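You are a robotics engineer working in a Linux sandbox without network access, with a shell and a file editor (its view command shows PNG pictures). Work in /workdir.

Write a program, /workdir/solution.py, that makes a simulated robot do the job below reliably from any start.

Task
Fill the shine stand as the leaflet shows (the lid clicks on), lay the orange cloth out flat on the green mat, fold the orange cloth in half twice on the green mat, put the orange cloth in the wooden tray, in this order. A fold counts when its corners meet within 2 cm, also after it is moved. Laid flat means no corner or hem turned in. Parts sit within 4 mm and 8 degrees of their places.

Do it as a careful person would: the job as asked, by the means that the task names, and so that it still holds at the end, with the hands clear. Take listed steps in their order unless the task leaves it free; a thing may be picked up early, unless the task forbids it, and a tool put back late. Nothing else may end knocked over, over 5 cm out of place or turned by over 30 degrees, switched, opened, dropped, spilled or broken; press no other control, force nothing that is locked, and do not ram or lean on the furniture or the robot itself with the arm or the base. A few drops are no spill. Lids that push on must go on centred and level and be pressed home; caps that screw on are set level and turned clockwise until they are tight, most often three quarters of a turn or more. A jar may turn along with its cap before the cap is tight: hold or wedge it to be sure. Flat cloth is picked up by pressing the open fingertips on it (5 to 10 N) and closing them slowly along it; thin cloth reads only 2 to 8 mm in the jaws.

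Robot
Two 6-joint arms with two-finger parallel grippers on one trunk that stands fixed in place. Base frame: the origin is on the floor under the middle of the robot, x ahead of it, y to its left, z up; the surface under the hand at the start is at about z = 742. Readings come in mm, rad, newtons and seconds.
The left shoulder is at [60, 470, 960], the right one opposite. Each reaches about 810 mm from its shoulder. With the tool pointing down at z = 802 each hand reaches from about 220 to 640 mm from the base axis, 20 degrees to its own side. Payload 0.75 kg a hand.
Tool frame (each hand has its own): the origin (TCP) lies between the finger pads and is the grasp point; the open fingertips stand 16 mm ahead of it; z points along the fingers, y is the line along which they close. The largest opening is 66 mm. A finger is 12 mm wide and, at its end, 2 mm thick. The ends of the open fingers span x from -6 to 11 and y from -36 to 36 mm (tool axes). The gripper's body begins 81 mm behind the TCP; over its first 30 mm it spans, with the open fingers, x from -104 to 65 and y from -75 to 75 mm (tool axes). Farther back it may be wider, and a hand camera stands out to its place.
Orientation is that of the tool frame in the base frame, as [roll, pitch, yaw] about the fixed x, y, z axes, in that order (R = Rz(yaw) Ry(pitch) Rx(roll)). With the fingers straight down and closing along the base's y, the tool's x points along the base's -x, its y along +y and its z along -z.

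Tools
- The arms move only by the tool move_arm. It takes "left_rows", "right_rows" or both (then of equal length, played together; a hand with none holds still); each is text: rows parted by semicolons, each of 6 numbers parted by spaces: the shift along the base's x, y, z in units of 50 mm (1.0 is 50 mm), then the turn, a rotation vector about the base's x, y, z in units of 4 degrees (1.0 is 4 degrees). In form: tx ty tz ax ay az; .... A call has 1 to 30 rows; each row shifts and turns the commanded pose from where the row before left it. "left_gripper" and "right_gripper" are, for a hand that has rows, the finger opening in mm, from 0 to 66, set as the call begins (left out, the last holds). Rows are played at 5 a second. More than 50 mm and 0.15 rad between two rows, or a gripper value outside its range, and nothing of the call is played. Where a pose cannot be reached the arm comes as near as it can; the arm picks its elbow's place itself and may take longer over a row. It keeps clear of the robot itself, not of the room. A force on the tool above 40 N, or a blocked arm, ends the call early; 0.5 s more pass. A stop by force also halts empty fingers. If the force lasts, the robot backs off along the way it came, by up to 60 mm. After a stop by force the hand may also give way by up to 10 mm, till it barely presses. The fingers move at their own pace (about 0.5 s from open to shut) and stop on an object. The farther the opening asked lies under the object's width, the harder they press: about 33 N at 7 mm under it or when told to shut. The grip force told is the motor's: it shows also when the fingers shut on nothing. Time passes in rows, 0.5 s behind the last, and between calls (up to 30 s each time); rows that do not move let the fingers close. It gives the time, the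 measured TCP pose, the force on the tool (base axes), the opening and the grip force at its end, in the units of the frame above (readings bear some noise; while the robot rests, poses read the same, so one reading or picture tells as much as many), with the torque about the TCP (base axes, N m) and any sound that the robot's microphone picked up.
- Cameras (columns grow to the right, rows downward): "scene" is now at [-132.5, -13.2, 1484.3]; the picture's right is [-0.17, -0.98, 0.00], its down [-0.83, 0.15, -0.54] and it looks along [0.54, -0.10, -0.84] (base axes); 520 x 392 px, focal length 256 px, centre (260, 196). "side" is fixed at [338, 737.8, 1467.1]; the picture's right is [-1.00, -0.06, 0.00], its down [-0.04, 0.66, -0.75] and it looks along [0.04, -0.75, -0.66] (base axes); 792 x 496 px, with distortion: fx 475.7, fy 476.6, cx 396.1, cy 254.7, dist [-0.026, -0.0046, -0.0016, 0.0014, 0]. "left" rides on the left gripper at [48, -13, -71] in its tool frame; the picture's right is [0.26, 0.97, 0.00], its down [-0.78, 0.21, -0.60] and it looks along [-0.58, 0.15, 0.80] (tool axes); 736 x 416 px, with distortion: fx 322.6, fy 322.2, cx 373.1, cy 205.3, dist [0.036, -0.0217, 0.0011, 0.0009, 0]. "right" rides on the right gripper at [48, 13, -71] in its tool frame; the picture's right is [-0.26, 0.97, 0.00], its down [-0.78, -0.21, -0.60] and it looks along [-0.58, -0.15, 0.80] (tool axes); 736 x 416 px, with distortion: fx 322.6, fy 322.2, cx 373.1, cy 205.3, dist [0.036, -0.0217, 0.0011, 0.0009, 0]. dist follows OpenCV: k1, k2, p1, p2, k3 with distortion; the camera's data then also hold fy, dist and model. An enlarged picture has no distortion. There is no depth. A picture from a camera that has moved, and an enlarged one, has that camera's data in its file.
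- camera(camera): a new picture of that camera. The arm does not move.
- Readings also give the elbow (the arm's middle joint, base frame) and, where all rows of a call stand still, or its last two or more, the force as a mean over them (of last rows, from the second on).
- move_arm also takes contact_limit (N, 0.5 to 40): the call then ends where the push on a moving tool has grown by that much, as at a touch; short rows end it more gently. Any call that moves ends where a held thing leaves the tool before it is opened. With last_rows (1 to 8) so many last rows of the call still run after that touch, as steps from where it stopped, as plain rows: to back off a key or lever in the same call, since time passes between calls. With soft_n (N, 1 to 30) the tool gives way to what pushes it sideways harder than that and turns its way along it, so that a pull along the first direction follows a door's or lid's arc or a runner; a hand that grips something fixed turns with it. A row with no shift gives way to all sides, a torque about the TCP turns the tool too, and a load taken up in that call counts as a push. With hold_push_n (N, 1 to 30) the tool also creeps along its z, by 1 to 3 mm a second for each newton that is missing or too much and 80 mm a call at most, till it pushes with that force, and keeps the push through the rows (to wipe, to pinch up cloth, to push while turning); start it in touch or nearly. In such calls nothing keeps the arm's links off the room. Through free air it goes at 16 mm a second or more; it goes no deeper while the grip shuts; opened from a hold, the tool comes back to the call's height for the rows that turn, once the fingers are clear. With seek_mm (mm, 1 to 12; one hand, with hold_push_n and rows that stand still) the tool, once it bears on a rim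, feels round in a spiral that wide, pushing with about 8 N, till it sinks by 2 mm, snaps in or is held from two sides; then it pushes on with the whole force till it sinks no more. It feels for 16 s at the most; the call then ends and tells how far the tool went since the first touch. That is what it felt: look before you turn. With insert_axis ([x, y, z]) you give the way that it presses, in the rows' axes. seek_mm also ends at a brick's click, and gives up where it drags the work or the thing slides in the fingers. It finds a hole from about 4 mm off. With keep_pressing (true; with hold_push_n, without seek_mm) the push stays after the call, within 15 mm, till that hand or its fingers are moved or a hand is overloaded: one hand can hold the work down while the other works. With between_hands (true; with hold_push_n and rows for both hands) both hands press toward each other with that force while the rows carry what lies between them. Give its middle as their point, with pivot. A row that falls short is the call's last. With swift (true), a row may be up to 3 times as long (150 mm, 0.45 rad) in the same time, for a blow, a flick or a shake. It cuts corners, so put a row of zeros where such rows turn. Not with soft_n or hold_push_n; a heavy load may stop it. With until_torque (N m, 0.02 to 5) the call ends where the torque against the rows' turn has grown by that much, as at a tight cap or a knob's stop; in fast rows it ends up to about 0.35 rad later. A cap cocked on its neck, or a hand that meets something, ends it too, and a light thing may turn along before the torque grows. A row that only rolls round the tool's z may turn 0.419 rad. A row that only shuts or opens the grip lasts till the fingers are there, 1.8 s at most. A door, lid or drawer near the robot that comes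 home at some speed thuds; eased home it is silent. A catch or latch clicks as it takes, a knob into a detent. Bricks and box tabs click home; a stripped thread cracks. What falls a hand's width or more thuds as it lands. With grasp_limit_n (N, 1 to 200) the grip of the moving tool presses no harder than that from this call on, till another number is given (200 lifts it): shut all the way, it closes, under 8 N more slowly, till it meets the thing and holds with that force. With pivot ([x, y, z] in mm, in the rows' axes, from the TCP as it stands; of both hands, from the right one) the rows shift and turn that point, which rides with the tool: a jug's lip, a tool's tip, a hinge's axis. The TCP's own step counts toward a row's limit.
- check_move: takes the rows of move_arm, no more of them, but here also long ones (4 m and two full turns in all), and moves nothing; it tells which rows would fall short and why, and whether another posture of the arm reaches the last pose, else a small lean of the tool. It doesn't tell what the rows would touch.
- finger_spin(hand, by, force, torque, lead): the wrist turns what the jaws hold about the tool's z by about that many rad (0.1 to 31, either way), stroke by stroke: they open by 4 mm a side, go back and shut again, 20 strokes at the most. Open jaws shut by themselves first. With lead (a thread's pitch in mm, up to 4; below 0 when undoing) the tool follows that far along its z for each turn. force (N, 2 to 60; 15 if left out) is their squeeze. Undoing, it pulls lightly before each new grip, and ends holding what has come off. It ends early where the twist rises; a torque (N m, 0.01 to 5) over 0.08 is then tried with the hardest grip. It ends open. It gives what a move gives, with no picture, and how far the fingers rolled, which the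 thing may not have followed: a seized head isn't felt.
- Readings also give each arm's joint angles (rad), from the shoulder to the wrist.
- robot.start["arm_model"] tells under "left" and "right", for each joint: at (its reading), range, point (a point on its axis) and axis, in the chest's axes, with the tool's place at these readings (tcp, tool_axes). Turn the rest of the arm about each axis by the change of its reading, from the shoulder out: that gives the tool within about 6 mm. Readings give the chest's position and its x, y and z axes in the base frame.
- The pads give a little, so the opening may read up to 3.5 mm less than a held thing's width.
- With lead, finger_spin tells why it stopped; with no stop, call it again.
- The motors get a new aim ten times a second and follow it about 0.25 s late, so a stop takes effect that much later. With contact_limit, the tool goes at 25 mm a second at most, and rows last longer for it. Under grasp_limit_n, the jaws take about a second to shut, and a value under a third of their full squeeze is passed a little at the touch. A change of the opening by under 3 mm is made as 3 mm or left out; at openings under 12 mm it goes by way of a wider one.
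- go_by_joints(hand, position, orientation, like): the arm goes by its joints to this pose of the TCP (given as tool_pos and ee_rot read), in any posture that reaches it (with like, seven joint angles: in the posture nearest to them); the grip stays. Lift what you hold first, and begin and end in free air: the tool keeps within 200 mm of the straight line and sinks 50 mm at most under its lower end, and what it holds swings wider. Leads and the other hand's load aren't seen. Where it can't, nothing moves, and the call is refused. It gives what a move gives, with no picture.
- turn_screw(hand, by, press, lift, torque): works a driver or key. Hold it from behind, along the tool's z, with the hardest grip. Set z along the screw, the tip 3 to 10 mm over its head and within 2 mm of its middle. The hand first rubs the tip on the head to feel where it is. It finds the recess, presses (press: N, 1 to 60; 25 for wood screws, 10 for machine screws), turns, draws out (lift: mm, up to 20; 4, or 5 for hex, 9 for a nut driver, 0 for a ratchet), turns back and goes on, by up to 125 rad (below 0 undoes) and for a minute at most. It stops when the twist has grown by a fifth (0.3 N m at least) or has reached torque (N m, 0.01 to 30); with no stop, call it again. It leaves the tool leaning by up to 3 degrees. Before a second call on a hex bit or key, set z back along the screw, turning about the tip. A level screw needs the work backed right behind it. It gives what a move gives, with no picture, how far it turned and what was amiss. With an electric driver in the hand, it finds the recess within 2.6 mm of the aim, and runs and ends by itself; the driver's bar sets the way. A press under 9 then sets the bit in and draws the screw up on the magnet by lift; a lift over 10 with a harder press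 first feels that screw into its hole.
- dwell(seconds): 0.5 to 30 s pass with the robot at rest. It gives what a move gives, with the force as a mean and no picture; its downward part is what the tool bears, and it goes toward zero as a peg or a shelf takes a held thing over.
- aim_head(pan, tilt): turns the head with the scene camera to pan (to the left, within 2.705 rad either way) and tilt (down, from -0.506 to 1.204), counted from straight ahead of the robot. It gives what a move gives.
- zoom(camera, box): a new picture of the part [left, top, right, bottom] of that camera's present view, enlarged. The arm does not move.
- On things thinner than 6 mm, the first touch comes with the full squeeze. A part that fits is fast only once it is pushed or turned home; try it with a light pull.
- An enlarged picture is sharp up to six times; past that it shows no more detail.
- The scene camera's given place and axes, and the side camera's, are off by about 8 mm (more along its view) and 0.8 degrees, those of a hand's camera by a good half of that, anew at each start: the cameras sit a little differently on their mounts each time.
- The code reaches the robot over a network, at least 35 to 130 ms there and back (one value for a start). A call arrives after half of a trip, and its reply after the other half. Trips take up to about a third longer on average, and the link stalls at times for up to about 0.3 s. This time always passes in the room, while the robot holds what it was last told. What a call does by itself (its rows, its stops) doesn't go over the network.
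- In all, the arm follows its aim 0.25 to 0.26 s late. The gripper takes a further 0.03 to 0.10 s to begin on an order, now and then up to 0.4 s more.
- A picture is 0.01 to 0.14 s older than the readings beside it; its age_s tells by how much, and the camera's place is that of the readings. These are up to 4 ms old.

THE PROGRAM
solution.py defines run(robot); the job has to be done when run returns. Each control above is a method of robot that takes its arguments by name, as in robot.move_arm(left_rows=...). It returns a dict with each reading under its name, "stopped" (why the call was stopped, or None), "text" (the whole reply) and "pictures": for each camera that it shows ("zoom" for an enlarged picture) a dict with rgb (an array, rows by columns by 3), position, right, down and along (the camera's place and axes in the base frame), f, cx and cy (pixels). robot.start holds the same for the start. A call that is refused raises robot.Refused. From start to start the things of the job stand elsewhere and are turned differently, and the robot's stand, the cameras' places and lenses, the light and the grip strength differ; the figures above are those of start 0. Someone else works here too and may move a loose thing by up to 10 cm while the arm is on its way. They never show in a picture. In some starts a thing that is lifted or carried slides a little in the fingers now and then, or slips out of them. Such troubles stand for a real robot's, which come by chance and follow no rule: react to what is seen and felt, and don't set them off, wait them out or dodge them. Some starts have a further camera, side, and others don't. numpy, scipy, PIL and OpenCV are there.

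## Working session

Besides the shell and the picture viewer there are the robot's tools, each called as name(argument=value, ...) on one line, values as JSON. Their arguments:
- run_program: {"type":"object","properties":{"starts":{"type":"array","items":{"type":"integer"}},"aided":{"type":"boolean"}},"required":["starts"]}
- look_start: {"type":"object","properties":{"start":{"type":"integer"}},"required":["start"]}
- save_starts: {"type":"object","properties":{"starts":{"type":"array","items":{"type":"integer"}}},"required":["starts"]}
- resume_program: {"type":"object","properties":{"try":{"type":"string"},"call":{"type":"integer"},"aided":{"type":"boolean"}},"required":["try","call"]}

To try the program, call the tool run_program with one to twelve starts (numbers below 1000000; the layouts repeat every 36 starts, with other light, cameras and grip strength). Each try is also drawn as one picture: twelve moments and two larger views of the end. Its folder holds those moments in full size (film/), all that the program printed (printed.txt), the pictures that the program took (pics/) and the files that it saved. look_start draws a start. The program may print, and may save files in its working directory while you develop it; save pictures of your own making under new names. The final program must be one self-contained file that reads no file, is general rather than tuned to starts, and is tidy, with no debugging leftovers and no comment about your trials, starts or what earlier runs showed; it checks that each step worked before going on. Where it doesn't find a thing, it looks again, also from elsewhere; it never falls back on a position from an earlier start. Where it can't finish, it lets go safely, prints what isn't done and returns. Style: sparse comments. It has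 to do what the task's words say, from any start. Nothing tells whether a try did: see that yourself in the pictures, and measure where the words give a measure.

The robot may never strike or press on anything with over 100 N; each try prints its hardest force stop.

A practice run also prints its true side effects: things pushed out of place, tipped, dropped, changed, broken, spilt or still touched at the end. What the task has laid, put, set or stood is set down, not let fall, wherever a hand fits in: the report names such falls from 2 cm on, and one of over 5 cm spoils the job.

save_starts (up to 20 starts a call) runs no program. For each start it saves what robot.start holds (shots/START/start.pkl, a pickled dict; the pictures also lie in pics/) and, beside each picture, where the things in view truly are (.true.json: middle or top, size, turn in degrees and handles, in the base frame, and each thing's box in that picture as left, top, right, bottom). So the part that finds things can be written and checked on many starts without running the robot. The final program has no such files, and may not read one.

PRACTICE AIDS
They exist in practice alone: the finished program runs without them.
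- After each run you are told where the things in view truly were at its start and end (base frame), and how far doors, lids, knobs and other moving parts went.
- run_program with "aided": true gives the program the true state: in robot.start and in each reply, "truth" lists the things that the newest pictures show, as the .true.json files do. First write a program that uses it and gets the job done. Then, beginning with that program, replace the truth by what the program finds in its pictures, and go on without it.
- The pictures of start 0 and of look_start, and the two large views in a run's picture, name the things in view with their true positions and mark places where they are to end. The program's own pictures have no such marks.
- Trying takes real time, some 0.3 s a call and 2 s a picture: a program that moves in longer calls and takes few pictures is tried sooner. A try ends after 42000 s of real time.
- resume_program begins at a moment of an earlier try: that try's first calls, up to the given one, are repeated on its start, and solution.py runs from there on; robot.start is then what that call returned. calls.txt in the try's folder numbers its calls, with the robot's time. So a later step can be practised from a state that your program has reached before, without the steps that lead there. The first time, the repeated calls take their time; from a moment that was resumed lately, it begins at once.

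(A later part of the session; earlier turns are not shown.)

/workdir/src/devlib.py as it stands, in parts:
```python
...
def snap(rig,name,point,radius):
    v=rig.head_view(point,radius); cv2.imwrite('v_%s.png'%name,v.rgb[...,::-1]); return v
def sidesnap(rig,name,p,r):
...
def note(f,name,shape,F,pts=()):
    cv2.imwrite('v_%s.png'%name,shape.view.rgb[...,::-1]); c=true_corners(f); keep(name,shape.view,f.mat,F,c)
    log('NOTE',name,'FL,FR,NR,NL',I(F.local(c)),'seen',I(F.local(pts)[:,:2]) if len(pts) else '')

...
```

run_program(starts=[977,980,990,981,968,961,988,975,986,983], aided=true)

```text
start 977: the program crashed; ended at 0 s after 0 calls; force stops 0; side effects: none; picture: runs/146_start977/film.png
truly, at the start (base frame, mm): small wax tin middle [346.0, 110.0, 754.0], turned 154.0 degrees; white lotion bottle middle [350.0, 238.0, 775.0], turned -147.0 degrees; red shine brush middle [446.0, 107.0, 756.0], turned 115.0 degrees; dauber middle [455.0, 280.0, 797.0], turned -90.0 degrees; blue tin lid middle [590.0, 302.0, 745.0], turned -35.0 degrees; orange cloth middle [527.0, -128.0, 753.0], its own corners [[588.0, -10.0, 744.0], [685.0, -136.0, 743.0], [512.0, -275.0, 743.0], [336.0, -83.0, 743.0]], 51% lying open; green mat top [545.0, -150.0, 742.0], turned -90.0 degrees; wooden tray top [515.0, -500.0, 745.0], turned -90.0 degrees; steel shank middle [405.0, 400.0, 762.0], turned 0.0 degrees; wooden tray middle [515.0, -500.0, 753.0], turned -90.0 degrees; cork filler middle [510.0, 400.0, 762.0], turned 0.0 degrees
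truly, at the end (base frame, mm): small wax tin middle [346.0, 110.0, 754.0], turned 154.0 degrees; white lotion bottle middle [350.0, 238.0, 775.0], turned -147.0 degrees; red shine brush middle [446.0, 107.0, 756.0], turned 115.0 degrees; dauber middle [455.0, 280.0, 797.0], turned -90.0 degrees; blue tin lid middle [590.0, 302.0, 745.0], turned -35.0 degrees; orange cloth middle [527.0, -128.0, 753.0], its own corners [[588.0, -10.0, 744.0], [685.0, -136.0, 743.0], [512.0, -275.0, 743.0], [336.0, -83.0, 743.0]], 51% lying open; green mat top [545.0, -150.0, 742.0], turned -90.0 degrees; wooden tray top [515.0, -500.0, 745.0], turned -90.0 degrees; steel shank middle [405.0, 400.0, 762.0], turned 0.0 degrees; wooden tray middle [515.0, -500.0, 753.0], turned -90.0 degrees; cork filler middle [510.0, 400.0, 762.0], turned 0.0 degrees
Traceback (most recent call last):
  File "solution.py", line 2, in <module>
    from main import *
  File "/workdir/src/main.py", line 1, in <module>
    from fill import *
  File "/workdir/src/fill.py", line 1, in <module>
    from devlib import *
  File "/workdir/src/devlib.py", line 2, in <module>
    import cv2; cv2.utils.logging.setLogLevel(cv2.utils.logging.LOG_LEVEL_ERROR)
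                ^^^^^^^^^^^^^^^^^
AttributeError: module 'cv2.utils' has no attribute 'logging'

start 980: the program crashed; ended at 0 s after 0 calls; force stops 0; side effects: none; picture: runs/146_start980/film.png
truly, at the start (base frame, mm): small wax tin middle [295.0, 96.0, 754.0], turned 152.0 degrees; white lotion bottle middle [288.0, 283.0, 775.0], turned -95.0 degrees; red shine brush middle [386.0, 135.0, 755.0], turned 112.0 degrees; dauber middle [405.0, 230.0, 797.0], turned -90.0 degrees; blue tin lid middle [295.0, 211.0, 745.0], turned -87.0 degrees; orange cloth middle [543.0, -166.0, 753.0], its own corners [[643.0, -80.0, 744.0], [688.0, -232.0, 743.0], [471.0, -297.0, 743.0], [381.0, -54.0, 743.0]], 52% lying open; green mat top [495.0, -200.0, 742.0], turned -90.0 degrees; wooden tray top [465.0, -550.0, 745.0], turned -90.0 degrees; steel shank middle [355.0, 350.0, 762.0], turned 0.0 degrees; cork filler middle [460.0, 350.0, 762.0], turned 0.0 degrees
truly, at the end (base frame, mm): small wax tin middle [295.0, 96.0, 754.0], turned 152.0 degrees; white lotion bottle middle [288.0, 283.0, 775.0], turned -95.0 degrees; red shine brush middle [386.0, 135.0, 755.0], turned 112.0 degrees; dauber middle [405.0, 230.0, 797.0], turned -90.0 degrees; blue tin lid middle [295.0, 211.0, 745.0], turned -87.0 degrees; orange cloth middle [543.0, -166.0, 753.0], its own corners [[643.0, -80.0, 744.0], [688.0, -232.0, 743.0], [471.0, -297.0, 743.0], [381.0, -54.0, 743.0]], 52% lying open; green mat top [495.0, -200.0, 742.0], turned -90.0 degrees; wooden tray top [465.0, -550.0, 745.0], turned -90.0 degrees; steel shank middle [355.0, 350.0, 762.0], turned 0.0 degrees; cork filler middle [460.0, 350.0, 762.0], turned 0.0 degrees
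Traceback (most recent call last):
  File "solution.py", line 2, in <module>
    from main import *
  File "/workdir/src/main.py", line 1, in <module>
    from fill import *
  File "/workdir/src/fill.py", line 1, in <module>
    from devlib import *
  File "/workdir/src/devlib.py", line 2, in <module>
    import cv2; cv2.utils.logging.setLogLevel(cv2.utils.logging.LOG_LEVEL_ERROR)
                ^^^^^^^^^^^^^^^^^
AttributeError: module 'cv2.utils' has no attribute 'logging'

start 990: the program crashed; ended at 0 s after 0 calls; force stops 0; side effects: none; picture: runs/146_start990/film.png
truly, at the start (base frame, mm): small wax tin middle [309.0, 128.0, 755.0], turned -52.0 degrees; white lotion bottle middle [379.0, 377.0, 775.0], turned -4.0 degrees; red shine brush middle [442.0, 221.0, 755.0], turned -62.0 degrees; dauber middle [455.0, 330.0, 797.0], turned -90.0 degrees; blue tin lid middle [343.0, 265.0, 745.0], turned 143.0 degrees; orange cloth middle [569.0, -108.0, 753.0], its own corners [[666.0, -17.0, 744.0], [716.0, -166.0, 743.0], [504.0, -244.0, 743.0], [402.0, -3.0, 743.0]], 52% lying open; green mat top [545.0, -100.0, 742.0], turned -90.0 degrees; wooden tray top [515.0, -450.0, 745.0], turned -90.0 degrees; steel shank middle [405.0, 450.0, 762.0], turned 0.0 degrees; cork filler middle [510.0, 450.0, 762.0], turned 0.0 degrees; pale heel lift middle [405.0, 541.0, 763.0], turned -90.0 degrees
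truly, at the end (base frame, mm): small wax tin middle [309.0, 128.0, 755.0], turned -52.0 degrees; white lotion bottle middle [379.0, 377.0, 775.0], turned -4.0 degrees; red shine brush middle [442.0, 221.0, 755.0], turned -62.0 degrees; dauber middle [455.0, 330.0, 797.0], turned -90.0 degrees; blue tin lid middle [343.0, 265.0, 745.0], turned 143.0 degrees; orange cloth middle [569.0, -108.0, 753.0], its own corners [[666.0, -17.0, 744.0], [716.0, -166.0, 743.0], [504.0, -244.0, 743.0], [402.0, -3.0, 743.0]], 52% lying open; green mat top [545.0, -100.0, 742.0], turned -90.0 degrees; wooden tray top [515.0, -450.0, 745.0], turned -90.0 degrees; steel shank middle [405.0, 450.0, 762.0], turned 0.0 degrees; cork filler middle [510.0, 450.0, 762.0], turned 0.0 degrees; pale heel lift middle [405.0, 541.0, 763.0], turned -90.0 degrees
Traceback (most recent call last):
  File "solution.py", line 2, in <module>
    from main import *
  File "/workdir/src/main.py", line 1, in <module>
    from fill import *
  File "/workdir/src/fill.py", line 1, in <module>
    from devlib import *
  File "/workdir/src/devlib.py", line 2, in <module>
    import cv2; cv2.utils.logging.setLogLevel(cv2.utils.logging.LOG_LEVEL_ERROR)
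                ^^^^^^^^^^^^^^^^^
AttributeError: module 'cv2.utils' has no attribute 'logging'

start 981: the program crashed; ended at 0 s after 0 calls; force stops 0; side effects: none; picture: runs/146_start981/film.png
truly, at the start (base frame, mm): small wax tin middle [344.0, 170.0, 754.0], turned -172.0 degrees; white lotion bottle middle [506.0, 380.0, 775.0], turned -176.0 degrees; red shine brush middle [409.0, 196.0, 755.0], turned -93.0 degrees; dauber middle [405.0, 330.0, 797.0], turned -90.0 degrees; blue tin lid middle [342.0, 270.0, 745.0], turned 82.0 degrees; orange cloth middle [488.0, -37.0, 753.0], its own corners [[560.0, 77.0, 744.0], [645.0, -59.0, 743.0], [465.0, -181.0, 743.0], [301.0, 25.0, 743.0]], 52% lying open; green mat top [495.0, -100.0, 742.0], turned -90.0 degrees; wooden tray top [465.0, -450.0, 745.0], turned -90.0 degrees; steel shank middle [355.0, 450.0, 762.0], turned 0.0 degrees; cork filler middle [460.0, 450.0, 762.0], turned 0.0 degrees; pale heel lift middle [355.0, 541.0, 763.0], turned -90.0 degrees; dark heel lift middle [460.0, 541.0, 763.0], turned -90.0 degrees
truly, at the end (base frame, mm): small wax tin middle [344.0, 170.0, 754.0], turned -172.0 degrees; white lotion bottle middle [506.0, 380.0, 775.0], turned -176.0 degrees; red shine brush middle [409.0, 196.0, 755.0], turned -93.0 degrees; dauber middle [405.0, 330.0, 797.0], turned -90.0 degrees; blue tin lid middle [342.0, 270.0, 745.0], turned 82.0 degrees; orange cloth middle [488.0, -37.0, 753.0], its own corners [[560.0, 77.0, 744.0], [645.0, -59.0, 743.0], [465.0, -181.0, 743.0], [301.0, 25.0, 743.0]], 52% lying open; green mat top [495.0, -100.0, 742.0], turned -90.0 degrees; wooden tray top [465.0, -450.0, 745.0], turned -90.0 degrees;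 steel shank middle [355.0, 450.0, 762.0], turned 0.0 degrees; cork filler middle [460.0, 450.0, 762.0], turned 0.0 degrees; pale heel lift middle [355.0, 541.0, 763.0], turned -90.0 degrees; dark heel lift middle [460.0, 541.0, 763.0], turned -90.0 degrees
Traceback (most recent call last):
  File "solution.py", line 2, in <module>
    from main import *
  File "/workdir/src/main.py", line 1, in <module>
    from fill import *
  File "/workdir/src/fill.py", line 1, in <module>
    from devlib import *
  File "/workdir/src/devlib.py", line 2, in <module>
    import cv2; cv2.utils.logging.setLogLevel(cv2.utils.logging.LOG_LEVEL_ERROR)
                ^^^^^^^^^^^^^^^^^
AttributeError: module 'cv2.utils' has no attribute 'logging'

start 968: the program crashed; ended at 0 s after 0 calls; force stops 0; side effects: none; picture: runs/146_start968/film.png
truly, at the start (base frame, mm): small wax tin middle [475.0, 125.0, 754.0], turned 47.0 degrees; white lotion bottle middle [363.0, 171.0, 775.0], turned 76.0 degrees; red shine brush middle [460.0, 213.0, 755.0], turned 163.0 degrees; dauber middle [505.0, 280.0, 797.0], turned -90.0 degrees; blue tin lid middle [611.0, 325.0, 745.0], turned -119.0 degrees; orange cloth middle [557.0, -133.0, 753.0], its own corners [[646.0, -34.0, 744.0], [709.0, -179.0, 743.0], [503.0, -273.0, 743.0], [382.0, -41.0, 743.0]], 52% lying open; green mat top [595.0, -150.0, 742.0], turned -90.0 degrees; wooden tray top [565.0, -500.0, 745.0], turned -90.0 degrees; steel shank middle [455.0, 400.0, 762.0], turned 0.0 degrees; cork filler middle [560.0, 400.0, 762.0], turned 0.0 degrees; pale heel lift middle [455.0, 491.0, 763.0], turned -90.0 degrees; dark heel lift middle [560.0, 491.0, 763.0], turned -90.0 degrees
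truly, at the end (base frame, mm): small wax tin middle [475.0, 125.0, 754.0], turned 47.0 degrees; white lotion bottle middle [363.0, 171.0, 775.0], turned 76.0 degrees; red shine brush middle [460.0, 213.0, 755.0], turned 163.0 degrees; dauber middle [505.0, 280.0, 797.0], turned -90.0 degrees; blue tin lid middle [611.0, 325.0, 745.0], turned -119.0 degrees; orange cloth middle [557.0, -133.0, 753.0], its own corners [[646.0, -34.0, 744.0], [709.0, -179.0, 743.0], [503.0, -273.0, 743.0], [382.0, -41.0, 743.0]], 52% lying open; green mat top [595.0, -150.0, 742.0], turned -90.0 degrees; wooden tray top [565.0, -500.0, 745.0], turned -90.0 degrees; steel shank middle [455.0, 400.0, 762.0], turned 0.0 degrees; cork filler middle [560.0, 400.0, 762.0], turned 0.0 degrees; pale heel lift middle [455.0, 491.0, 763.0], turned -90.0 degrees; dark heel lift middle [560.0, 491.0, 763.0], turned -90.0 degrees
Traceback (most recent call last):
  File "solution.py", line 2, in <module>
    from main import *
  File "/workdir/src/main.py", line 1, in <module>
    from fill import *
  File "/workdir/src/fill.py", line 1, in <module>
    from devlib import *
  File "/workdir/src/devlib.py", line 2, in <module>
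    import cv2; cv2.utils.logging.setLogLevel(cv2.utils.logging.LOG_LEVEL_ERROR)
                ^^^^^^^^^^^^^^^^^
AttributeError: module 'cv2.utils' has no attribute 'logging'

start 961: the program crashed; ended at 0 s after 0 calls; force stops 0; side effects: none; picture: runs/146_start961/film.png
truly, at the start (base frame, mm): small wax tin middle [346.0, 109.0, 754.0], turned 102.0 degrees; white lotion bottle middle [346.0, 324.0, 775.0], turned -108.0 degrees; red shine brush middle [435.0, 107.0, 756.0], turned -115.0 degrees; dauber middle [455.0, 280.0, 797.0], turned -90.0 degrees; blue tin lid middle [374.0, 229.0, 745.0], turned 83.0 degrees; orange cloth middle [559.0, -182.0, 752.0], its own corners [[654.0, -90.0, 743.0], [704.0, -241.0, 743.0], [505.0, -317.0, 743.0], [396.0, -73.0, 743.0]], 53% lying open; green mat top [545.0, -150.0, 742.0], turned -90.0 degrees; wooden tray top [515.0, -500.0, 745.0], turned -90.0 degrees; steel shank middle [405.0, 400.0, 762.0], turned 0.0 degrees; cork filler middle [510.0, 400.0, 762.0], turned 0.0 degrees
truly, at the end (base frame, mm): small wax tin middle [346.0, 109.0, 754.0], turned 102.0 degrees; white lotion bottle middle [346.0, 324.0, 775.0], turned -108.0 degrees; red shine brush middle [435.0, 107.0, 756.0], turned -115.0 degrees; dauber middle [455.0, 280.0, 797.0], turned -90.0 degrees; blue tin lid middle [374.0, 229.0, 745.0], turned 83.0 degrees; orange cloth middle [559.0, -182.0, 752.0], its own corners [[654.0, -90.0, 743.0], [704.0, -241.0, 743.0], [505.0, -317.0, 743.0], [396.0, -73.0, 743.0]], 53% lying open; green mat top [545.0, -150.0, 742.0], turned -90.0 degrees; wooden tray top [515.0, -500.0, 745.0], turned -90.0 degrees; steel shank middle [405.0, 400.0, 762.0], turned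 0.0 degrees; cork filler middle [510.0, 400.0, 762.0], turned 0.0 degrees
Traceback (most recent call last):
  File "solution.py", line 2, in <module>
    from main import *
  File "/workdir/src/main.py", line 1, in <module>
    from fill import *
  File "/workdir/src/fill.py", line 1, in <module>
    from devlib import *
  File "/workdir/src/devlib.py", line 2, in <module>
    import cv2; cv2.utils.logging.setLogLevel(cv2.utils.logging.LOG_LEVEL_ERROR)
                ^^^^^^^^^^^^^^^^^
AttributeError: module 'cv2.utils' has no attribute 'logging'

start 988: the program crashed; ended at 0 s after 0 calls; force stops 0; side effects: none; picture: runs/146_start988/film.png
truly, at the start (base frame, mm): small wax tin middle [370.0, 123.0, 754.0], turned -35.0 degrees; white lotion bottle middle [333.0, 211.0, 775.0], turned 98.0 degrees; red shine brush middle [457.0, 164.0, 755.0], turned -83.0 degrees; dauber middle [455.0, 280.0, 797.0], turned -90.0 degrees; blue tin lid middle [340.0, 331.0, 745.0], turned -174.0 degrees; orange cloth middle [585.0, -178.0, 753.0], its own corners [[694.0, -101.0, 744.0], [722.0, -257.0, 743.0], [508.0, -303.0, 743.0], [433.0, -51.0, 743.0]], 52% lying open; green mat top [545.0, -150.0, 742.0], turned -90.0 degrees; wooden tray top [515.0, -500.0, 745.0], turned -90.0 degrees; steel shank middle [405.0, 400.0, 762.0], turned 0.0 degrees; cork filler middle [510.0, 400.0, 762.0], turned 0.0 degrees; pale heel lift middle [405.0, 491.0, 763.0], turned -90.0 degrees; dark heel lift middle [510.0, 491.0, 763.0], turned -90.0 degrees
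truly, at the end (base frame, mm): small wax tin middle [370.0, 123.0, 754.0], turned -35.0 degrees; white lotion bottle middle [333.0, 211.0, 775.0], turned 98.0 degrees; red shine brush middle [457.0, 164.0, 755.0], turned -83.0 degrees; dauber middle [455.0, 280.0, 797.0], turned -90.0 degrees; blue tin lid middle [340.0, 331.0, 745.0], turned -174.0 degrees; orange cloth middle [585.0, -178.0, 753.0], its own corners [[694.0, -101.0, 744.0], [722.0, -257.0, 743.0], [508.0, -303.0, 743.0], [433.0, -51.0, 743.0]], 52% lying open; green mat top [545.0, -150.0, 742.0], turned -90.0 degrees; wooden tray top [515.0, -500.0, 745.0], turned -90.0 degrees; steel shank middle [405.0, 400.0, 762.0], turned 0.0 degrees; cork filler middle [510.0, 400.0, 762.0], turned 0.0 degrees; pale heel lift middle [405.0, 491.0, 763.0], turned -90.0 degrees; dark heel lift middle [510.0, 491.0, 763.0], turned -90.0 degrees
Traceback (most recent call last):
  File "solution.py", line 2, in <module>
    from main import *
  File "/workdir/src/main.py", line 1, in <module>
    from fill import *
  File "/workdir/src/fill.py", line 1, in <module>
    from devlib import *
  File "/workdir/src/devlib.py", line 2, in <module>
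    import cv2; cv2.utils.logging.setLogLevel(cv2.utils.logging.LOG_LEVEL_ERROR)
                ^^^^^^^^^^^^^^^^^
AttributeError: module 'cv2.utils' has no attribute 'logging'

start 975: the program crashed; ended at 0 s after 0 calls; force stops 0; side effects: none; picture: runs/146_start975/film.png
truly, at the start (base frame, mm): small wax tin middle [305.0, 183.0, 754.0], turned 148.0 degrees; white lotion bottle middle [502.0, 366.0, 775.0], turned 154.0 degrees; red shine brush middle [406.0, 233.0, 755.0], turned -81.0 degrees; dauber middle [405.0, 330.0, 797.0], turned -90.0 degrees; blue tin lid middle [332.0, 305.0, 745.0], turned -2.0 degrees; orange cloth middle [461.0, -101.0, 753.0], its own corners [[550.0, -1.0, 744.0], [613.0, -147.0, 743.0], [410.0, -242.0, 743.0], [287.0, -7.0, 743.0]], 52% lying open; green mat top [495.0, -100.0, 742.0], turned -90.0 degrees; wooden tray top [465.0, -450.0, 745.0], turned -90.0 degrees
truly, at the end (base frame, mm): small wax tin middle [305.0, 183.0, 754.0], turned 148.0 degrees; white lotion bottle middle [502.0, 366.0, 775.0], turned 154.0 degrees; red shine brush middle [406.0, 233.0, 755.0], turned -81.0 degrees; dauber middle [405.0, 330.0, 797.0], turned -90.0 degrees; blue tin lid middle [332.0, 305.0, 745.0], turned -2.0 degrees; orange cloth middle [461.0, -101.0, 753.0], its own corners [[550.0, -1.0, 744.0], [613.0, -147.0, 743.0], [410.0, -242.0, 743.0], [287.0, -7.0, 743.0]], 52% lying open; green mat top [495.0, -100.0, 742.0], turned -90.0 degrees; wooden tray top [465.0, -450.0, 745.0], turned -90.0 degrees
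Traceback (most recent call last):
  File "solution.py", line 2, in <module>
    from main import *
  File "/workdir/src/main.py", line 1, in <module>
    from fill import *
  File "/workdir/src/fill.py", line 1, in <module>
    from devlib import *
  File "/workdir/src/devlib.py", line 2, in <module>
    import cv2; cv2.utils.logging.setLogLevel(cv2.utils.logging.LOG_LEVEL_ERROR)
                ^^^^^^^^^^^^^^^^^
AttributeError: module 'cv2.utils' has no attribute 'logging'

start 986: the program crashed; ended at 0 s after 0 calls; force stops 0; side effects: none; picture: runs/146_start986/film.png
truly, at the start (base frame, mm): small wax tin middle [255.0, 252.0, 754.0], turned 127.0 degrees; white lotion bottle middle [319.0, 380.0, 775.0], turned 158.0 degrees; red shine brush middle [340.0, 201.0, 755.0], turned -108.0 degrees; dauber middle [355.0, 330.0, 797.0], turned -90.0 degrees; blue tin lid middle [245.0, 359.0, 745.0], turned -142.0 degrees; orange cloth middle [499.0, -142.0, 753.0], its own corners [[602.0, -55.0, 744.0], [644.0, -208.0, 743.0], [432.0, -277.0, 743.0], [331.0, -29.0, 743.0]], 53% lying open; green mat top [445.0, -100.0, 742.0], turned -90.0 degrees; wooden tray top [415.0, -450.0, 745.0], turned -90.0 degrees; cork filler middle [410.0, 450.0, 762.0], turned 0.0 degrees; steel shank middle [305.0, 450.0, 762.0], turned 0.0 degrees; dark heel lift middle [410.0, 541.0, 763.0], turned -90.0 degrees; pale heel lift middle [305.0, 541.0, 763.0], turned -90.0 degrees; steel toe plate middle [516.0, 538.0, 761.0], turned -90.0 degrees; pale heel lift middle [410.0, 636.0, 763.0], turned -90.0 degrees; leaflet middle [779.0, 100.0, 873.0], turned -90.0 degrees; dark heel lift middle [305.0, 636.0, 763.0], turned -90.0 degrees
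truly, at the end (base frame, mm): small wax tin middle [255.0, 252.0, 754.0], turned 127.0 degrees; white lotion bottle middle [319.0, 380.0, 775.0], turned 158.0 degrees; red shine brush middle [340.0, 201.0, 755.0], turned -108.0 degrees; dauber middle [355.0, 330.0, 797.0], turned -90.0 degrees; blue tin lid middle [245.0, 359.0, 745.0], turned -142.0 degrees; orange cloth middle [499.0, -142.0, 753.0], its own corners [[602.0, -55.0, 744.0], [644.0, -208.0, 743.0], [432.0, -277.0, 743.0], [331.0, -29.0, 743.0]], 53% lying open; green mat top [445.0, -100.0, 742.0], turned -90.0 degrees; wooden tray top [415.0, -450.0, 745.0], turned -90.0 degrees; cork filler middle [410.0, 450.0, 762.0], turned 0.0 degrees; steel shank middle [305.0, 450.0, 762.0], turned 0.0 degrees; dark heel lift middle [410.0, 541.0, 763.0], turned -90.0 degrees; pale heel lift middle [305.0, 541.0, 763.0], turned -90.0 degrees; steel toe plate middle [516.0, 538.0, 761.0], turned -90.0 degrees; pale heel lift middle [410.0, 636.0, 763.0], turned -90.0 degrees; leaflet middle [779.0, 100.0, 873.0], turned -90.0 degrees; dark heel lift middle [305.0, 636.0, 763.0], turned -90.0 degrees
Traceback (most recent call last):
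  File "solution.py", line 2, in <module>
    from main import *
  File "/workdir/src/main.py", line 1, in <module>
    from fill import *
  File "/workdir/src/fill.py", line 1, in <module>
    from devlib import *
  File "/workdir/src/devlib.py", line 2, in <module>
    import cv2; cv2.utils.logging.setLogLevel(cv2.utils.logging.LOG_LEVEL_ERROR)
                ^^^^^^^^^^^^^^^^^
AttributeError: module 'cv2.utils' has no attribute 'logging'

start 983: the program crashed; ended at 0 s after 0 calls; force stops 0; side effects: none; picture: runs/146_start983/film.png
truly, at the start (base frame, mm): small wax tin middle [325.0, 147.0, 754.0], turned -152.0 degrees; white lotion bottle middle [306.0, 364.0, 775.0], turned -131.0 degrees; red shine brush middle [414.0, 207.0, 755.0], turned -83.0 degrees; dauber middle [405.0, 330.0, 797.0], turned -90.0 degrees; blue tin lid middle [334.0, 255.0, 745.0], turned 135.0 degrees; orange cloth middle [540.0, -94.0, 752.0], its own corners [[645.0, -12.0, 744.0], [682.0, -166.0, 743.0], [461.0, -225.0, 743.0], [384.0, 28.0, 743.0]], 53% lying open; green mat top [495.0, -100.0, 742.0], turned -90.0 degrees; wooden tray top [465.0, -450.0, 745.0], turned -90.0 degrees; steel shank middle [355.0, 450.0, 762.0], turned 0.0 degrees; wooden tray middle [465.0, -450.0, 753.0], turned -90.0 degrees; cork filler middle [460.0, 450.0, 762.0], turned 0.0 degrees
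truly, at the end (base frame, mm): small wax tin middle [325.0, 147.0, 754.0], turned -152.0 degrees; white lotion bottle middle [306.0, 364.0, 775.0], turned -131.0 degrees; red shine brush middle [414.0, 207.0, 755.0], turned -83.0 degrees; dauber middle [405.0, 330.0, 797.0], turned -90.0 degrees; blue tin lid middle [334.0, 255.0, 745.0], turned 135.0 degrees; orange cloth middle [540.0, -94.0, 752.0], its own corners [[645.0, -12.0, 744.0], [682.0, -166.0, 743.0], [461.0, -225.0, 743.0], [384.0, 28.0, 743.0]], 53% lying open; green mat top [495.0, -100.0, 742.0], turned -90.0 degrees; wooden tray top [465.0, -450.0, 745.0], turned -90.0 degrees; steel shank middle [355.0, 450.0, 762.0], turned 0.0 degrees; wooden tray middle [465.0, -450.0, 753.0], turned -90.0 degrees; cork filler middle [460.0, 450.0, 762.0], turned 0.0 degrees
Traceback (most recent call last):
  File "solution.py", line 2, in <module>
    from main import *
  File "/workdir/src/main.py", line 1, in <module>
    from fill import *
  File "/workdir/src/fill.py", line 1, in <module>
    from devlib import *
  File "/workdir/src/devlib.py", line 2, in <module>
    import cv2; cv2.utils.logging.setLogLevel(cv2.utils.logging.LOG_LEVEL_ERROR)
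                ^^^^^^^^^^^^^^^^^
AttributeError: module 'cv2.utils' has no attribute 'logging'
```

```bash
cd /workdir; sed -i '/setLogLevel/d' src/devlib.py; sed -i "s/v\.rgb\[\.\.\.,::-1\])/np.uint8(np.clip(v.rgb[...,::-1],0,255)))/; s/shape\.view\.rgb\[\.\.\.,::-1\])/np.uint8(np.clip(shape.view.rgb[...,::-1],0,255)))/" src/devlib.py; grep -n imwrite src/devlib.py | cut -c1-170; python3 -c "import runpy; runpy.run_path('solution.py'); print('imports')"
```

```text
103:    v=rig.head_view(point,radius); cv2.imwrite('v_%s.png'%name,np.uint8(np.clip(v.rgb[...,::-1],0,255))); return v
107:    cv2.imwrite('v_%s.png'%name,rig.robot.zoom(camera='side',box=[float(x) for x in np.r_[c-h,c+h]])['pictures']['zoom']['rgb'][...,::-1])
112:    cv2.imwrite('v_%s.png'%name,np.uint8(np.clip(shape.view.rgb[...,::-1],0,255))); c=true_corners(f); keep(name,shape.view,f.mat,F,c)
imports
```

run_program(starts=[977,980,990,981,968,961,988,975,986,983], aided=true)

```text
start 977: the program ran to its end; ended at 247 s after 153 calls; force stops 0; side effects: none; picture: runs/147_start977/film.png
truly, at the start (base frame, mm): small wax tin middle [346.0, 110.0, 754.0], turned 154.0 degrees; white lotion bottle middle [350.0, 238.0, 775.0], turned -147.0 degrees; red shine brush middle [446.0, 107.0, 756.0], turned 115.0 degrees; dauber middle [455.0, 280.0, 797.0], turned -90.0 degrees; blue tin lid middle [590.0, 302.0, 745.0], turned -35.0 degrees; orange cloth middle [527.0, -128.0, 753.0], its own corners [[588.0, -10.0, 744.0], [685.0, -136.0, 743.0], [512.0, -275.0, 743.0], [336.0, -83.0, 743.0]], 51% lying open; green mat top [545.0, -150.0, 742.0], turned -90.0 degrees; wooden tray top [515.0, -500.0, 745.0], turned -90.0 degrees; steel shank middle [405.0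, 400.0, 762.0], turned 0.0 degrees; wooden tray middle [515.0, -500.0, 753.0], turned -90.0 degrees; cork filler middle [510.0, 400.0, 762.0], turned 0.0 degrees
truly, at the end (base frame, mm): small wax tin middle [346.0, 110.0, 754.0], turned 154.0 degrees; white lotion bottle middle [350.0, 238.0, 775.0], turned -147.0 degrees; red shine brush middle [446.0, 107.0, 756.0], turned 115.0 degrees; dauber middle [455.0, 280.0, 797.0], turned -90.0 degrees; blue tin lid middle [590.0, 302.0, 745.0], turned -35.0 degrees; orange cloth middle [483.0, -108.0, 745.0], its own corners [[467.0, 38.0, 747.0], [467.0, -251.0, 758.0], [349.0, -251.0, 743.0], [405.0, 4.0, 744.0]], 65% lying open; green mat top [545.0, -150.0, 742.0], turned -90.0 degrees; wooden tray top [515.0, -500.0, 745.0], turned -90.0 degrees
Trying again: no two corners of the cloth are in sight
Trying again: no two corners of the cloth are in sight
Trying again: no two corners of the cloth are in sight

start 980: the program ran to its end; ended at 275 s after 165 calls; force stops 0; side effects: none; picture: runs/147_start980/film.png
truly, at the start (base frame, mm): small wax tin middle [295.0, 96.0, 754.0], turned 152.0 degrees; white lotion bottle middle [288.0, 283.0, 775.0], turned -95.0 degrees; red shine brush middle [386.0, 135.0, 755.0], turned 112.0 degrees; dauber middle [405.0, 230.0, 797.0], turned -90.0 degrees; blue tin lid middle [295.0, 211.0, 745.0], turned -87.0 degrees; orange cloth middle [543.0, -166.0, 753.0], its own corners [[643.0, -80.0, 744.0], [688.0, -232.0, 743.0], [471.0, -297.0, 743.0], [381.0, -54.0, 743.0]], 52% lying open; green mat top [495.0, -200.0, 742.0], turned -90.0 degrees; wooden tray top [465.0, -550.0, 745.0], turned -90.0 degrees; steel shank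 middle [355.0, 350.0, 762.0], turned 0.0 degrees; cork filler middle [460.0, 350.0, 762.0], turned 0.0 degrees
truly, at the end (base frame, mm): small wax tin middle [295.0, 96.0, 754.0], turned 152.0 degrees; white lotion bottle middle [288.0, 283.0, 775.0], turned -95.0 degrees; red shine brush middle [386.0, 135.0, 755.0], turned 112.0 degrees; dauber middle [405.0, 230.0, 797.0], turned -90.0 degrees; blue tin lid middle [295.0, 211.0, 745.0], turned -87.0 degrees; orange cloth middle [459.0, -166.0, 743.0], its own corners [[600.0, 24.0, 753.0], [663.0, -269.0, 755.0], [322.0, -347.0, 743.0], [308.0, -69.0, 743.0]], 100% lying open; green mat top [495.0, -200.0, 742.0], turned -90.0 degrees; wooden tray top [465.0, -550.0, 745.0], turned -90.0 degrees

start 990: the program ran to its end; ended at 498 s after 295 calls; force stops 0; side effects: none; picture: runs/147_start990/film.png
truly, at the start (base frame, mm): small wax tin middle [309.0, 128.0, 755.0], turned -52.0 degrees; white lotion bottle middle [379.0, 377.0, 775.0], turned -4.0 degrees; red shine brush middle [442.0, 221.0, 755.0], turned -62.0 degrees; dauber middle [455.0, 330.0, 797.0], turned -90.0 degrees; blue tin lid middle [343.0, 265.0, 745.0], turned 143.0 degrees; orange cloth middle [569.0, -108.0, 753.0], its own corners [[666.0, -17.0, 744.0], [716.0, -166.0, 743.0], [504.0, -244.0, 743.0], [402.0, -3.0, 743.0]], 52% lying open; green mat top [545.0, -100.0, 742.0], turned -90.0 degrees; wooden tray top [515.0, -450.0, 745.0], turned -90.0 degrees; steel shank middle [405.0, 450.0, 762.0], turned 0.0 degrees; cork filler middle [510.0, 450.0, 762.0], turned 0.0 degrees; pale heel lift middle [405.0, 541.0, 763.0], turned -90.0 degrees
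truly, at the end (base frame, mm): small wax tin middle [306.0, 130.0, 755.0], turned -52.0 degrees; white lotion bottle middle [379.0, 377.0, 775.0], turned -4.0 degrees; red shine brush middle [442.0, 221.0, 755.0], turned -62.0 degrees; dauber middle [455.0, 330.0, 797.0], turned -90.0 degrees; blue tin lid middle [343.0, 265.0, 745.0], turned 143.0 degrees; orange cloth middle [451.0, -23.0, 745.0], its own corners [[376.0, 132.0, 745.0], [365.0, -167.0, 743.0], [350.0, -161.0, 743.0], [413.0, 109.0, 749.0]], 50% lying open; green mat top [545.0, -100.0, 742.0], turned -90.0 degrees; wooden tray top [515.0, -450.0, 745.0], turned -90.0 degrees
Trying again: both layers came up

start 981: the program ran to its end; ended at 437 s after 269 calls; force stops 0; side effects: none; picture: runs/147_start981/film.png
truly, at the start (base frame, mm): small wax tin middle [344.0, 170.0, 754.0], turned -172.0 degrees; white lotion bottle middle [506.0, 380.0, 775.0], turned -176.0 degrees; red shine brush middle [409.0, 196.0, 755.0], turned -93.0 degrees; dauber middle [405.0, 330.0, 797.0], turned -90.0 degrees; blue tin lid middle [342.0, 270.0, 745.0], turned 82.0 degrees; orange cloth middle [488.0, -37.0, 753.0], its own corners [[560.0, 77.0, 744.0], [645.0, -59.0, 743.0], [465.0, -181.0, 743.0], [301.0, 25.0, 743.0]], 52% lying open; green mat top [495.0, -100.0, 742.0], turned -90.0 degrees; wooden tray top [465.0, -450.0, 745.0], turned -90.0 degrees; steel shank middle [355.0, 450.0, 762.0], turned 0.0 degrees; cork filler middle [460.0, 450.0, 762.0], turned 0.0 degrees; pale heel lift middle [355.0, 541.0, 763.0], turned -90.0 degrees; dark heel lift middle [460.0, 541.0, 763.0], turned -90.0 degrees
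truly, at the end (base frame, mm): small wax tin middle [344.0, 170.0, 754.0], turned -172.0 degrees; white lotion bottle middle [506.0, 380.0, 775.0], turned -176.0 degrees; red shine brush middle [409.0, 196.0, 755.0], turned -93.0 degrees; dauber middle [405.0, 330.0, 797.0], turned -90.0 degrees; orange cloth middle [437.0, -83.0, 743.0], its own corners [[591.0, 94.0, 754.0], [630.0, -202.0, 756.0], [286.0, -253.0, 743.0], [309.0, 12.0, 743.0]], 99% lying open; green mat top [495.0, -100.0, 742.0], turned -90.0 degrees; wooden tray top [465.0, -450.0, 745.0], turned -90.0 degrees

start 968: the program ran to its end; ended at 233 s after 143 calls; force stops 0; side effects: none; picture: runs/147_start968/film.png
truly, at the start (base frame, mm): small wax tin middle [475.0, 125.0, 754.0], turned 47.0 degrees; white lotion bottle middle [363.0, 171.0, 775.0], turned 76.0 degrees; red shine brush middle [460.0, 213.0, 755.0], turned 163.0 degrees; dauber middle [505.0, 280.0, 797.0], turned -90.0 degrees; blue tin lid middle [611.0, 325.0, 745.0], turned -119.0 degrees; orange cloth middle [557.0, -133.0, 753.0], its own corners [[646.0, -34.0, 744.0], [709.0, -179.0, 743.0], [503.0, -273.0, 743.0], [382.0, -41.0, 743.0]], 52% lying open; green mat top [595.0, -150.0, 742.0], turned -90.0 degrees; wooden tray top [565.0, -500.0, 745.0], turned -90.0 degrees; steel shank middle [455.0, 400.0, 762.0], turned 0.0 degrees; cork filler middle [560.0, 400.0, 762.0], turned 0.0 degrees; pale heel lift middle [455.0, 491.0, 763.0], turned -90.0 degrees; dark heel lift middle [560.0, 491.0, 763.0], turned -90.0 degrees
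truly, at the end (base frame, mm): small wax tin middle [475.0, 125.0, 754.0], turned 47.0 degrees; white lotion bottle middle [363.0, 171.0, 775.0], turned 76.0 degrees; red shine brush middle [460.0, 213.0, 755.0], turned 163.0 degrees; dauber middle [505.0, 280.0, 797.0], turned -90.0 degrees; blue tin lid middle [611.0, 325.0, 745.0], turned -119.0 degrees; orange cloth middle [552.0, -111.0, 745.0], its own corners [[669.0, 85.0, 761.0], [761.0, -196.0, 754.0], [428.0, -295.0, 743.0], [405.0, -12.0, 743.0]], 91% lying open; green mat top [595.0, -150.0, 742.0], turned -90.0 degrees; wooden tray top [565.0, -500.0, 745.0], turned -90.0 degrees

start 961: the program ran to its end; ended at 297 s after 185 calls; force stops 0; side effects: none; picture: runs/147_start961/film.png
truly, at the start (base frame, mm): small wax tin middle [346.0, 109.0, 754.0], turned 102.0 degrees; white lotion bottle middle [346.0, 324.0, 775.0], turned -108.0 degrees; red shine brush middle [435.0, 107.0, 756.0], turned -115.0 degrees; dauber middle [455.0, 280.0, 797.0], turned -90.0 degrees; blue tin lid middle [374.0, 229.0, 745.0], turned 83.0 degrees; orange cloth middle [559.0, -182.0, 752.0], its own corners [[654.0, -90.0, 743.0], [704.0, -241.0, 743.0], [505.0, -317.0, 743.0], [396.0, -73.0, 743.0]], 53% lying open; green mat top [545.0, -150.0, 742.0], turned -90.0 degrees; wooden tray top [515.0, -500.0, 745.0], turned -90.0 degrees; steel shank middle [405.0, 400.0, 762.0], turned 0.0 degrees; cork filler middle [510.0, 400.0, 762.0], turned 0.0 degrees
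truly, at the end (base frame, mm): small wax tin middle [346.0, 109.0, 754.0], turned 102.0 degrees; white lotion bottle middle [346.0, 324.0, 775.0], turned -108.0 degrees; red shine brush middle [435.0, 108.0, 756.0], turned -114.0 degrees; dauber middle [455.0, 280.0, 797.0], turned -90.0 degrees; blue tin lid middle [374.0, 229.0, 745.0], turned 83.0 degrees; orange cloth middle [509.0, -120.0, 743.0], its own corners [[655.0, 66.0, 756.0], [713.0, -225.0, 752.0], [366.0, -299.0, 743.0], [333.0, -17.0, 743.0]], 100% lying open; green mat top [545.0, -150.0, 742.0], turned -90.0 degrees; wooden tray top [515.0, -500.0, 745.0], turned -90.0 degrees

start 988: the program ran to its end; ended at 297 s after 177 calls; force stops 0; side effects: none; picture: runs/147_start988/film.png
truly, at the start (base frame, mm): small wax tin middle [370.0, 123.0, 754.0], turned -35.0 degrees; white lotion bottle middle [333.0, 211.0, 775.0], turned 98.0 degrees; red shine brush middle [457.0, 164.0, 755.0], turned -83.0 degrees; dauber middle [455.0, 280.0, 797.0], turned -90.0 degrees; blue tin lid middle [340.0, 331.0, 745.0], turned -174.0 degrees; orange cloth middle [585.0, -178.0, 753.0], its own corners [[694.0, -101.0, 744.0], [722.0, -257.0, 743.0], [508.0, -303.0, 743.0], [433.0, -51.0, 743.0]], 52% lying open; green mat top [545.0, -150.0, 742.0], turned -90.0 degrees; wooden tray top [515.0, -500.0, 745.0], turned -90.0 degrees; steel shank middle [405.0, 400.0, 762.0], turned 0.0 degrees; cork filler middle [510.0, 400.0, 762.0], turned 0.0 degrees; pale heel lift middle [405.0, 491.0, 763.0], turned -90.0 degrees; dark heel lift middle [510.0, 491.0, 763.0], turned -90.0 degrees
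truly, at the end (base frame, mm): small wax tin middle [370.0, 123.0, 754.0], turned -35.0 degrees; white lotion bottle middle [333.0, 211.0, 775.0], turned 98.0 degrees; red shine brush middle [457.0, 164.0, 755.0], turned -83.0 degrees; dauber middle [455.0, 280.0, 797.0], turned -90.0 degrees; blue tin lid middle [340.0, 331.0, 745.0], turned -174.0 degrees; orange cloth middle [498.0, -111.0, 743.0], its own corners [[633.0, 82.0, 752.0], [710.0, -205.0, 746.0], [366.0, -297.0, 743.0], [366.0, -24.0, 743.0]], 99% lying open; green mat top [545.0, -150.0, 742.0], turned -90.0 degrees; wooden tray top [515.0, -500.0, 745.0], turned -90.0 degrees
Trying again: the pinch missed

start 975: the program ran to its end; ended at 227 s after 146 calls; force stops 0; side effects: none; picture: runs/147_start975/film.png
truly, at the start (base frame, mm): small wax tin middle [305.0, 183.0, 754.0], turned 148.0 degrees; white lotion bottle middle [502.0, 366.0, 775.0], turned 154.0 degrees; red shine brush middle [406.0, 233.0, 755.0], turned -81.0 degrees; dauber middle [405.0, 330.0, 797.0], turned -90.0 degrees; blue tin lid middle [332.0, 305.0, 745.0], turned -2.0 degrees; orange cloth middle [461.0, -101.0, 753.0], its own corners [[550.0, -1.0, 744.0], [613.0, -147.0, 743.0], [410.0, -242.0, 743.0], [287.0, -7.0, 743.0]], 52% lying open; green mat top [495.0, -100.0, 742.0], turned -90.0 degrees; wooden tray top [465.0, -450.0, 745.0], turned -90.0 degrees
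truly, at the end (base frame, mm): small wax tin middle [305.0, 183.0, 754.0], turned 148.0 degrees; white lotion bottle middle [502.0, 366.0, 775.0], turned 154.0 degrees; red shine brush middle [406.0, 233.0, 755.0], turned -81.0 degrees; orange cloth middle [427.0, -65.0, 745.0], its own corners [[410.0, 85.0, 746.0], [415.0, -198.0, 758.0], [300.0, -215.0, 743.0], [331.0, 60.0, 743.0]], 67% lying open; green mat top [495.0, -100.0, 742.0], turned -90.0 degrees; wooden tray top [465.0, -450.0, 745.0], turned -90.0 degrees
Trying again: no two corners of the cloth are in sight
Trying again: no two corners of the cloth are in sight
Trying again: no two corners of the cloth are in sight

start 986: the program ran to its end; ended at 243 s after 160 calls; force stops 0; side effects: none; picture: runs/147_start986/film.png
truly, at the start (base frame, mm): small wax tin middle [255.0, 252.0, 754.0], turned 127.0 degrees; white lotion bottle middle [319.0, 380.0, 775.0], turned 158.0 degrees; red shine brush middle [340.0, 201.0, 755.0], turned -108.0 degrees; dauber middle [355.0, 330.0, 797.0], turned -90.0 degrees; blue tin lid middle [245.0, 359.0, 745.0], turned -142.0 degrees; orange cloth middle [499.0, -142.0, 753.0], its own corners [[602.0, -55.0, 744.0], [644.0, -208.0, 743.0], [432.0, -277.0, 743.0], [331.0, -29.0, 743.0]], 53% lying open; green mat top [445.0, -100.0, 742.0], turned -90.0 degrees; wooden tray top [415.0, -450.0, 745.0], turned -90.0 degrees; cork filler middle [410.0, 450.0, 762.0], turned 0.0 degrees; steel shank middle [305.0, 450.0, 762.0], turned 0.0 degrees; dark heel lift middle [410.0, 541.0, 763.0], turned -90.0 degrees; pale heel lift middle [305.0, 541.0, 763.0], turned -90.0 degrees; steel toe plate middle [516.0, 538.0, 761.0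], turned -90.0 degrees; pale heel lift middle [410.0, 636.0, 763.0], turned -90.0 degrees; leaflet middle [779.0, 100.0, 873.0], turned -90.0 degrees; dark heel lift middle [305.0, 636.0, 763.0], turned -90.0 degrees
truly, at the end (base frame, mm): small wax tin middle [255.0, 252.0, 754.0], turned 127.0 degrees; white lotion bottle middle [319.0, 380.0, 775.0], turned 158.0 degrees; red shine brush middle [340.0, 201.0, 755.0], turned -108.0 degrees; dauber middle [355.0, 330.0, 797.0], turned -90.0 degrees; blue tin lid middle [245.0, 359.0, 745.0], turned -142.0 degrees; orange cloth middle [402.0, -81.0, 743.0], its own corners [[558.0, 95.0, 755.0], [602.0, -198.0, 747.0], [250.0, -250.0, 743.0], [265.0, 24.0, 744.0]], 100% lying open; green mat top [445.0, -100.0, 742.0], turned -90.0 degrees; wooden tray top [415.0, -450.0, 745.0], turned -90.0 degrees

start 983: the program ran to its end; ended at 462 s after 281 calls; force stops 0; side effects: none; picture: runs/147_start983/film.png
truly, at the start (base frame, mm): small wax tin middle [325.0, 147.0, 754.0], turned -152.0 degrees; white lotion bottle middle [306.0, 364.0, 775.0], turned -131.0 degrees; red shine brush middle [414.0, 207.0, 755.0], turned -83.0 degrees; dauber middle [405.0, 330.0, 797.0], turned -90.0 degrees; blue tin lid middle [334.0, 255.0, 745.0], turned 135.0 degrees; orange cloth middle [540.0, -94.0, 752.0], its own corners [[645.0, -12.0, 744.0], [682.0, -166.0, 743.0], [461.0, -225.0, 743.0], [384.0, 28.0, 743.0]], 53% lying open; green mat top [495.0, -100.0, 742.0], turned -90.0 degrees; wooden tray top [465.0, -450.0, 745.0], turned -90.0 degrees; steel shank middle [355.0, 450.0, 762.0], turned 0.0 degrees; wooden tray middle [465.0, -450.0, 753.0], turned -90.0 degrees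; cork filler middle [460.0, 450.0, 762.0], turned 0.0 degrees
truly, at the end (base frame, mm): small wax tin middle [325.0, 147.0, 754.0], turned -152.0 degrees; white lotion bottle middle [306.0, 364.0, 775.0], turned -131.0 degrees; red shine brush middle [414.0, 207.0, 755.0], turned -83.0 degrees; blue tin lid middle [334.0, 255.0, 745.0], turned 135.0 degrees; orange cloth middle [392.0, -60.0, 745.0], its own corners [[304.0, 94.0, 743.0], [310.0, -206.0, 743.0], [316.0, -214.0, 744.0], [303.0, 83.0, 744.0]], 52% lying open; green mat top [495.0, -100.0, 742.0], turned -90.0 degrees; wooden tray top [465.0, -450.0, 745.0], turned -90.0 degrees
```

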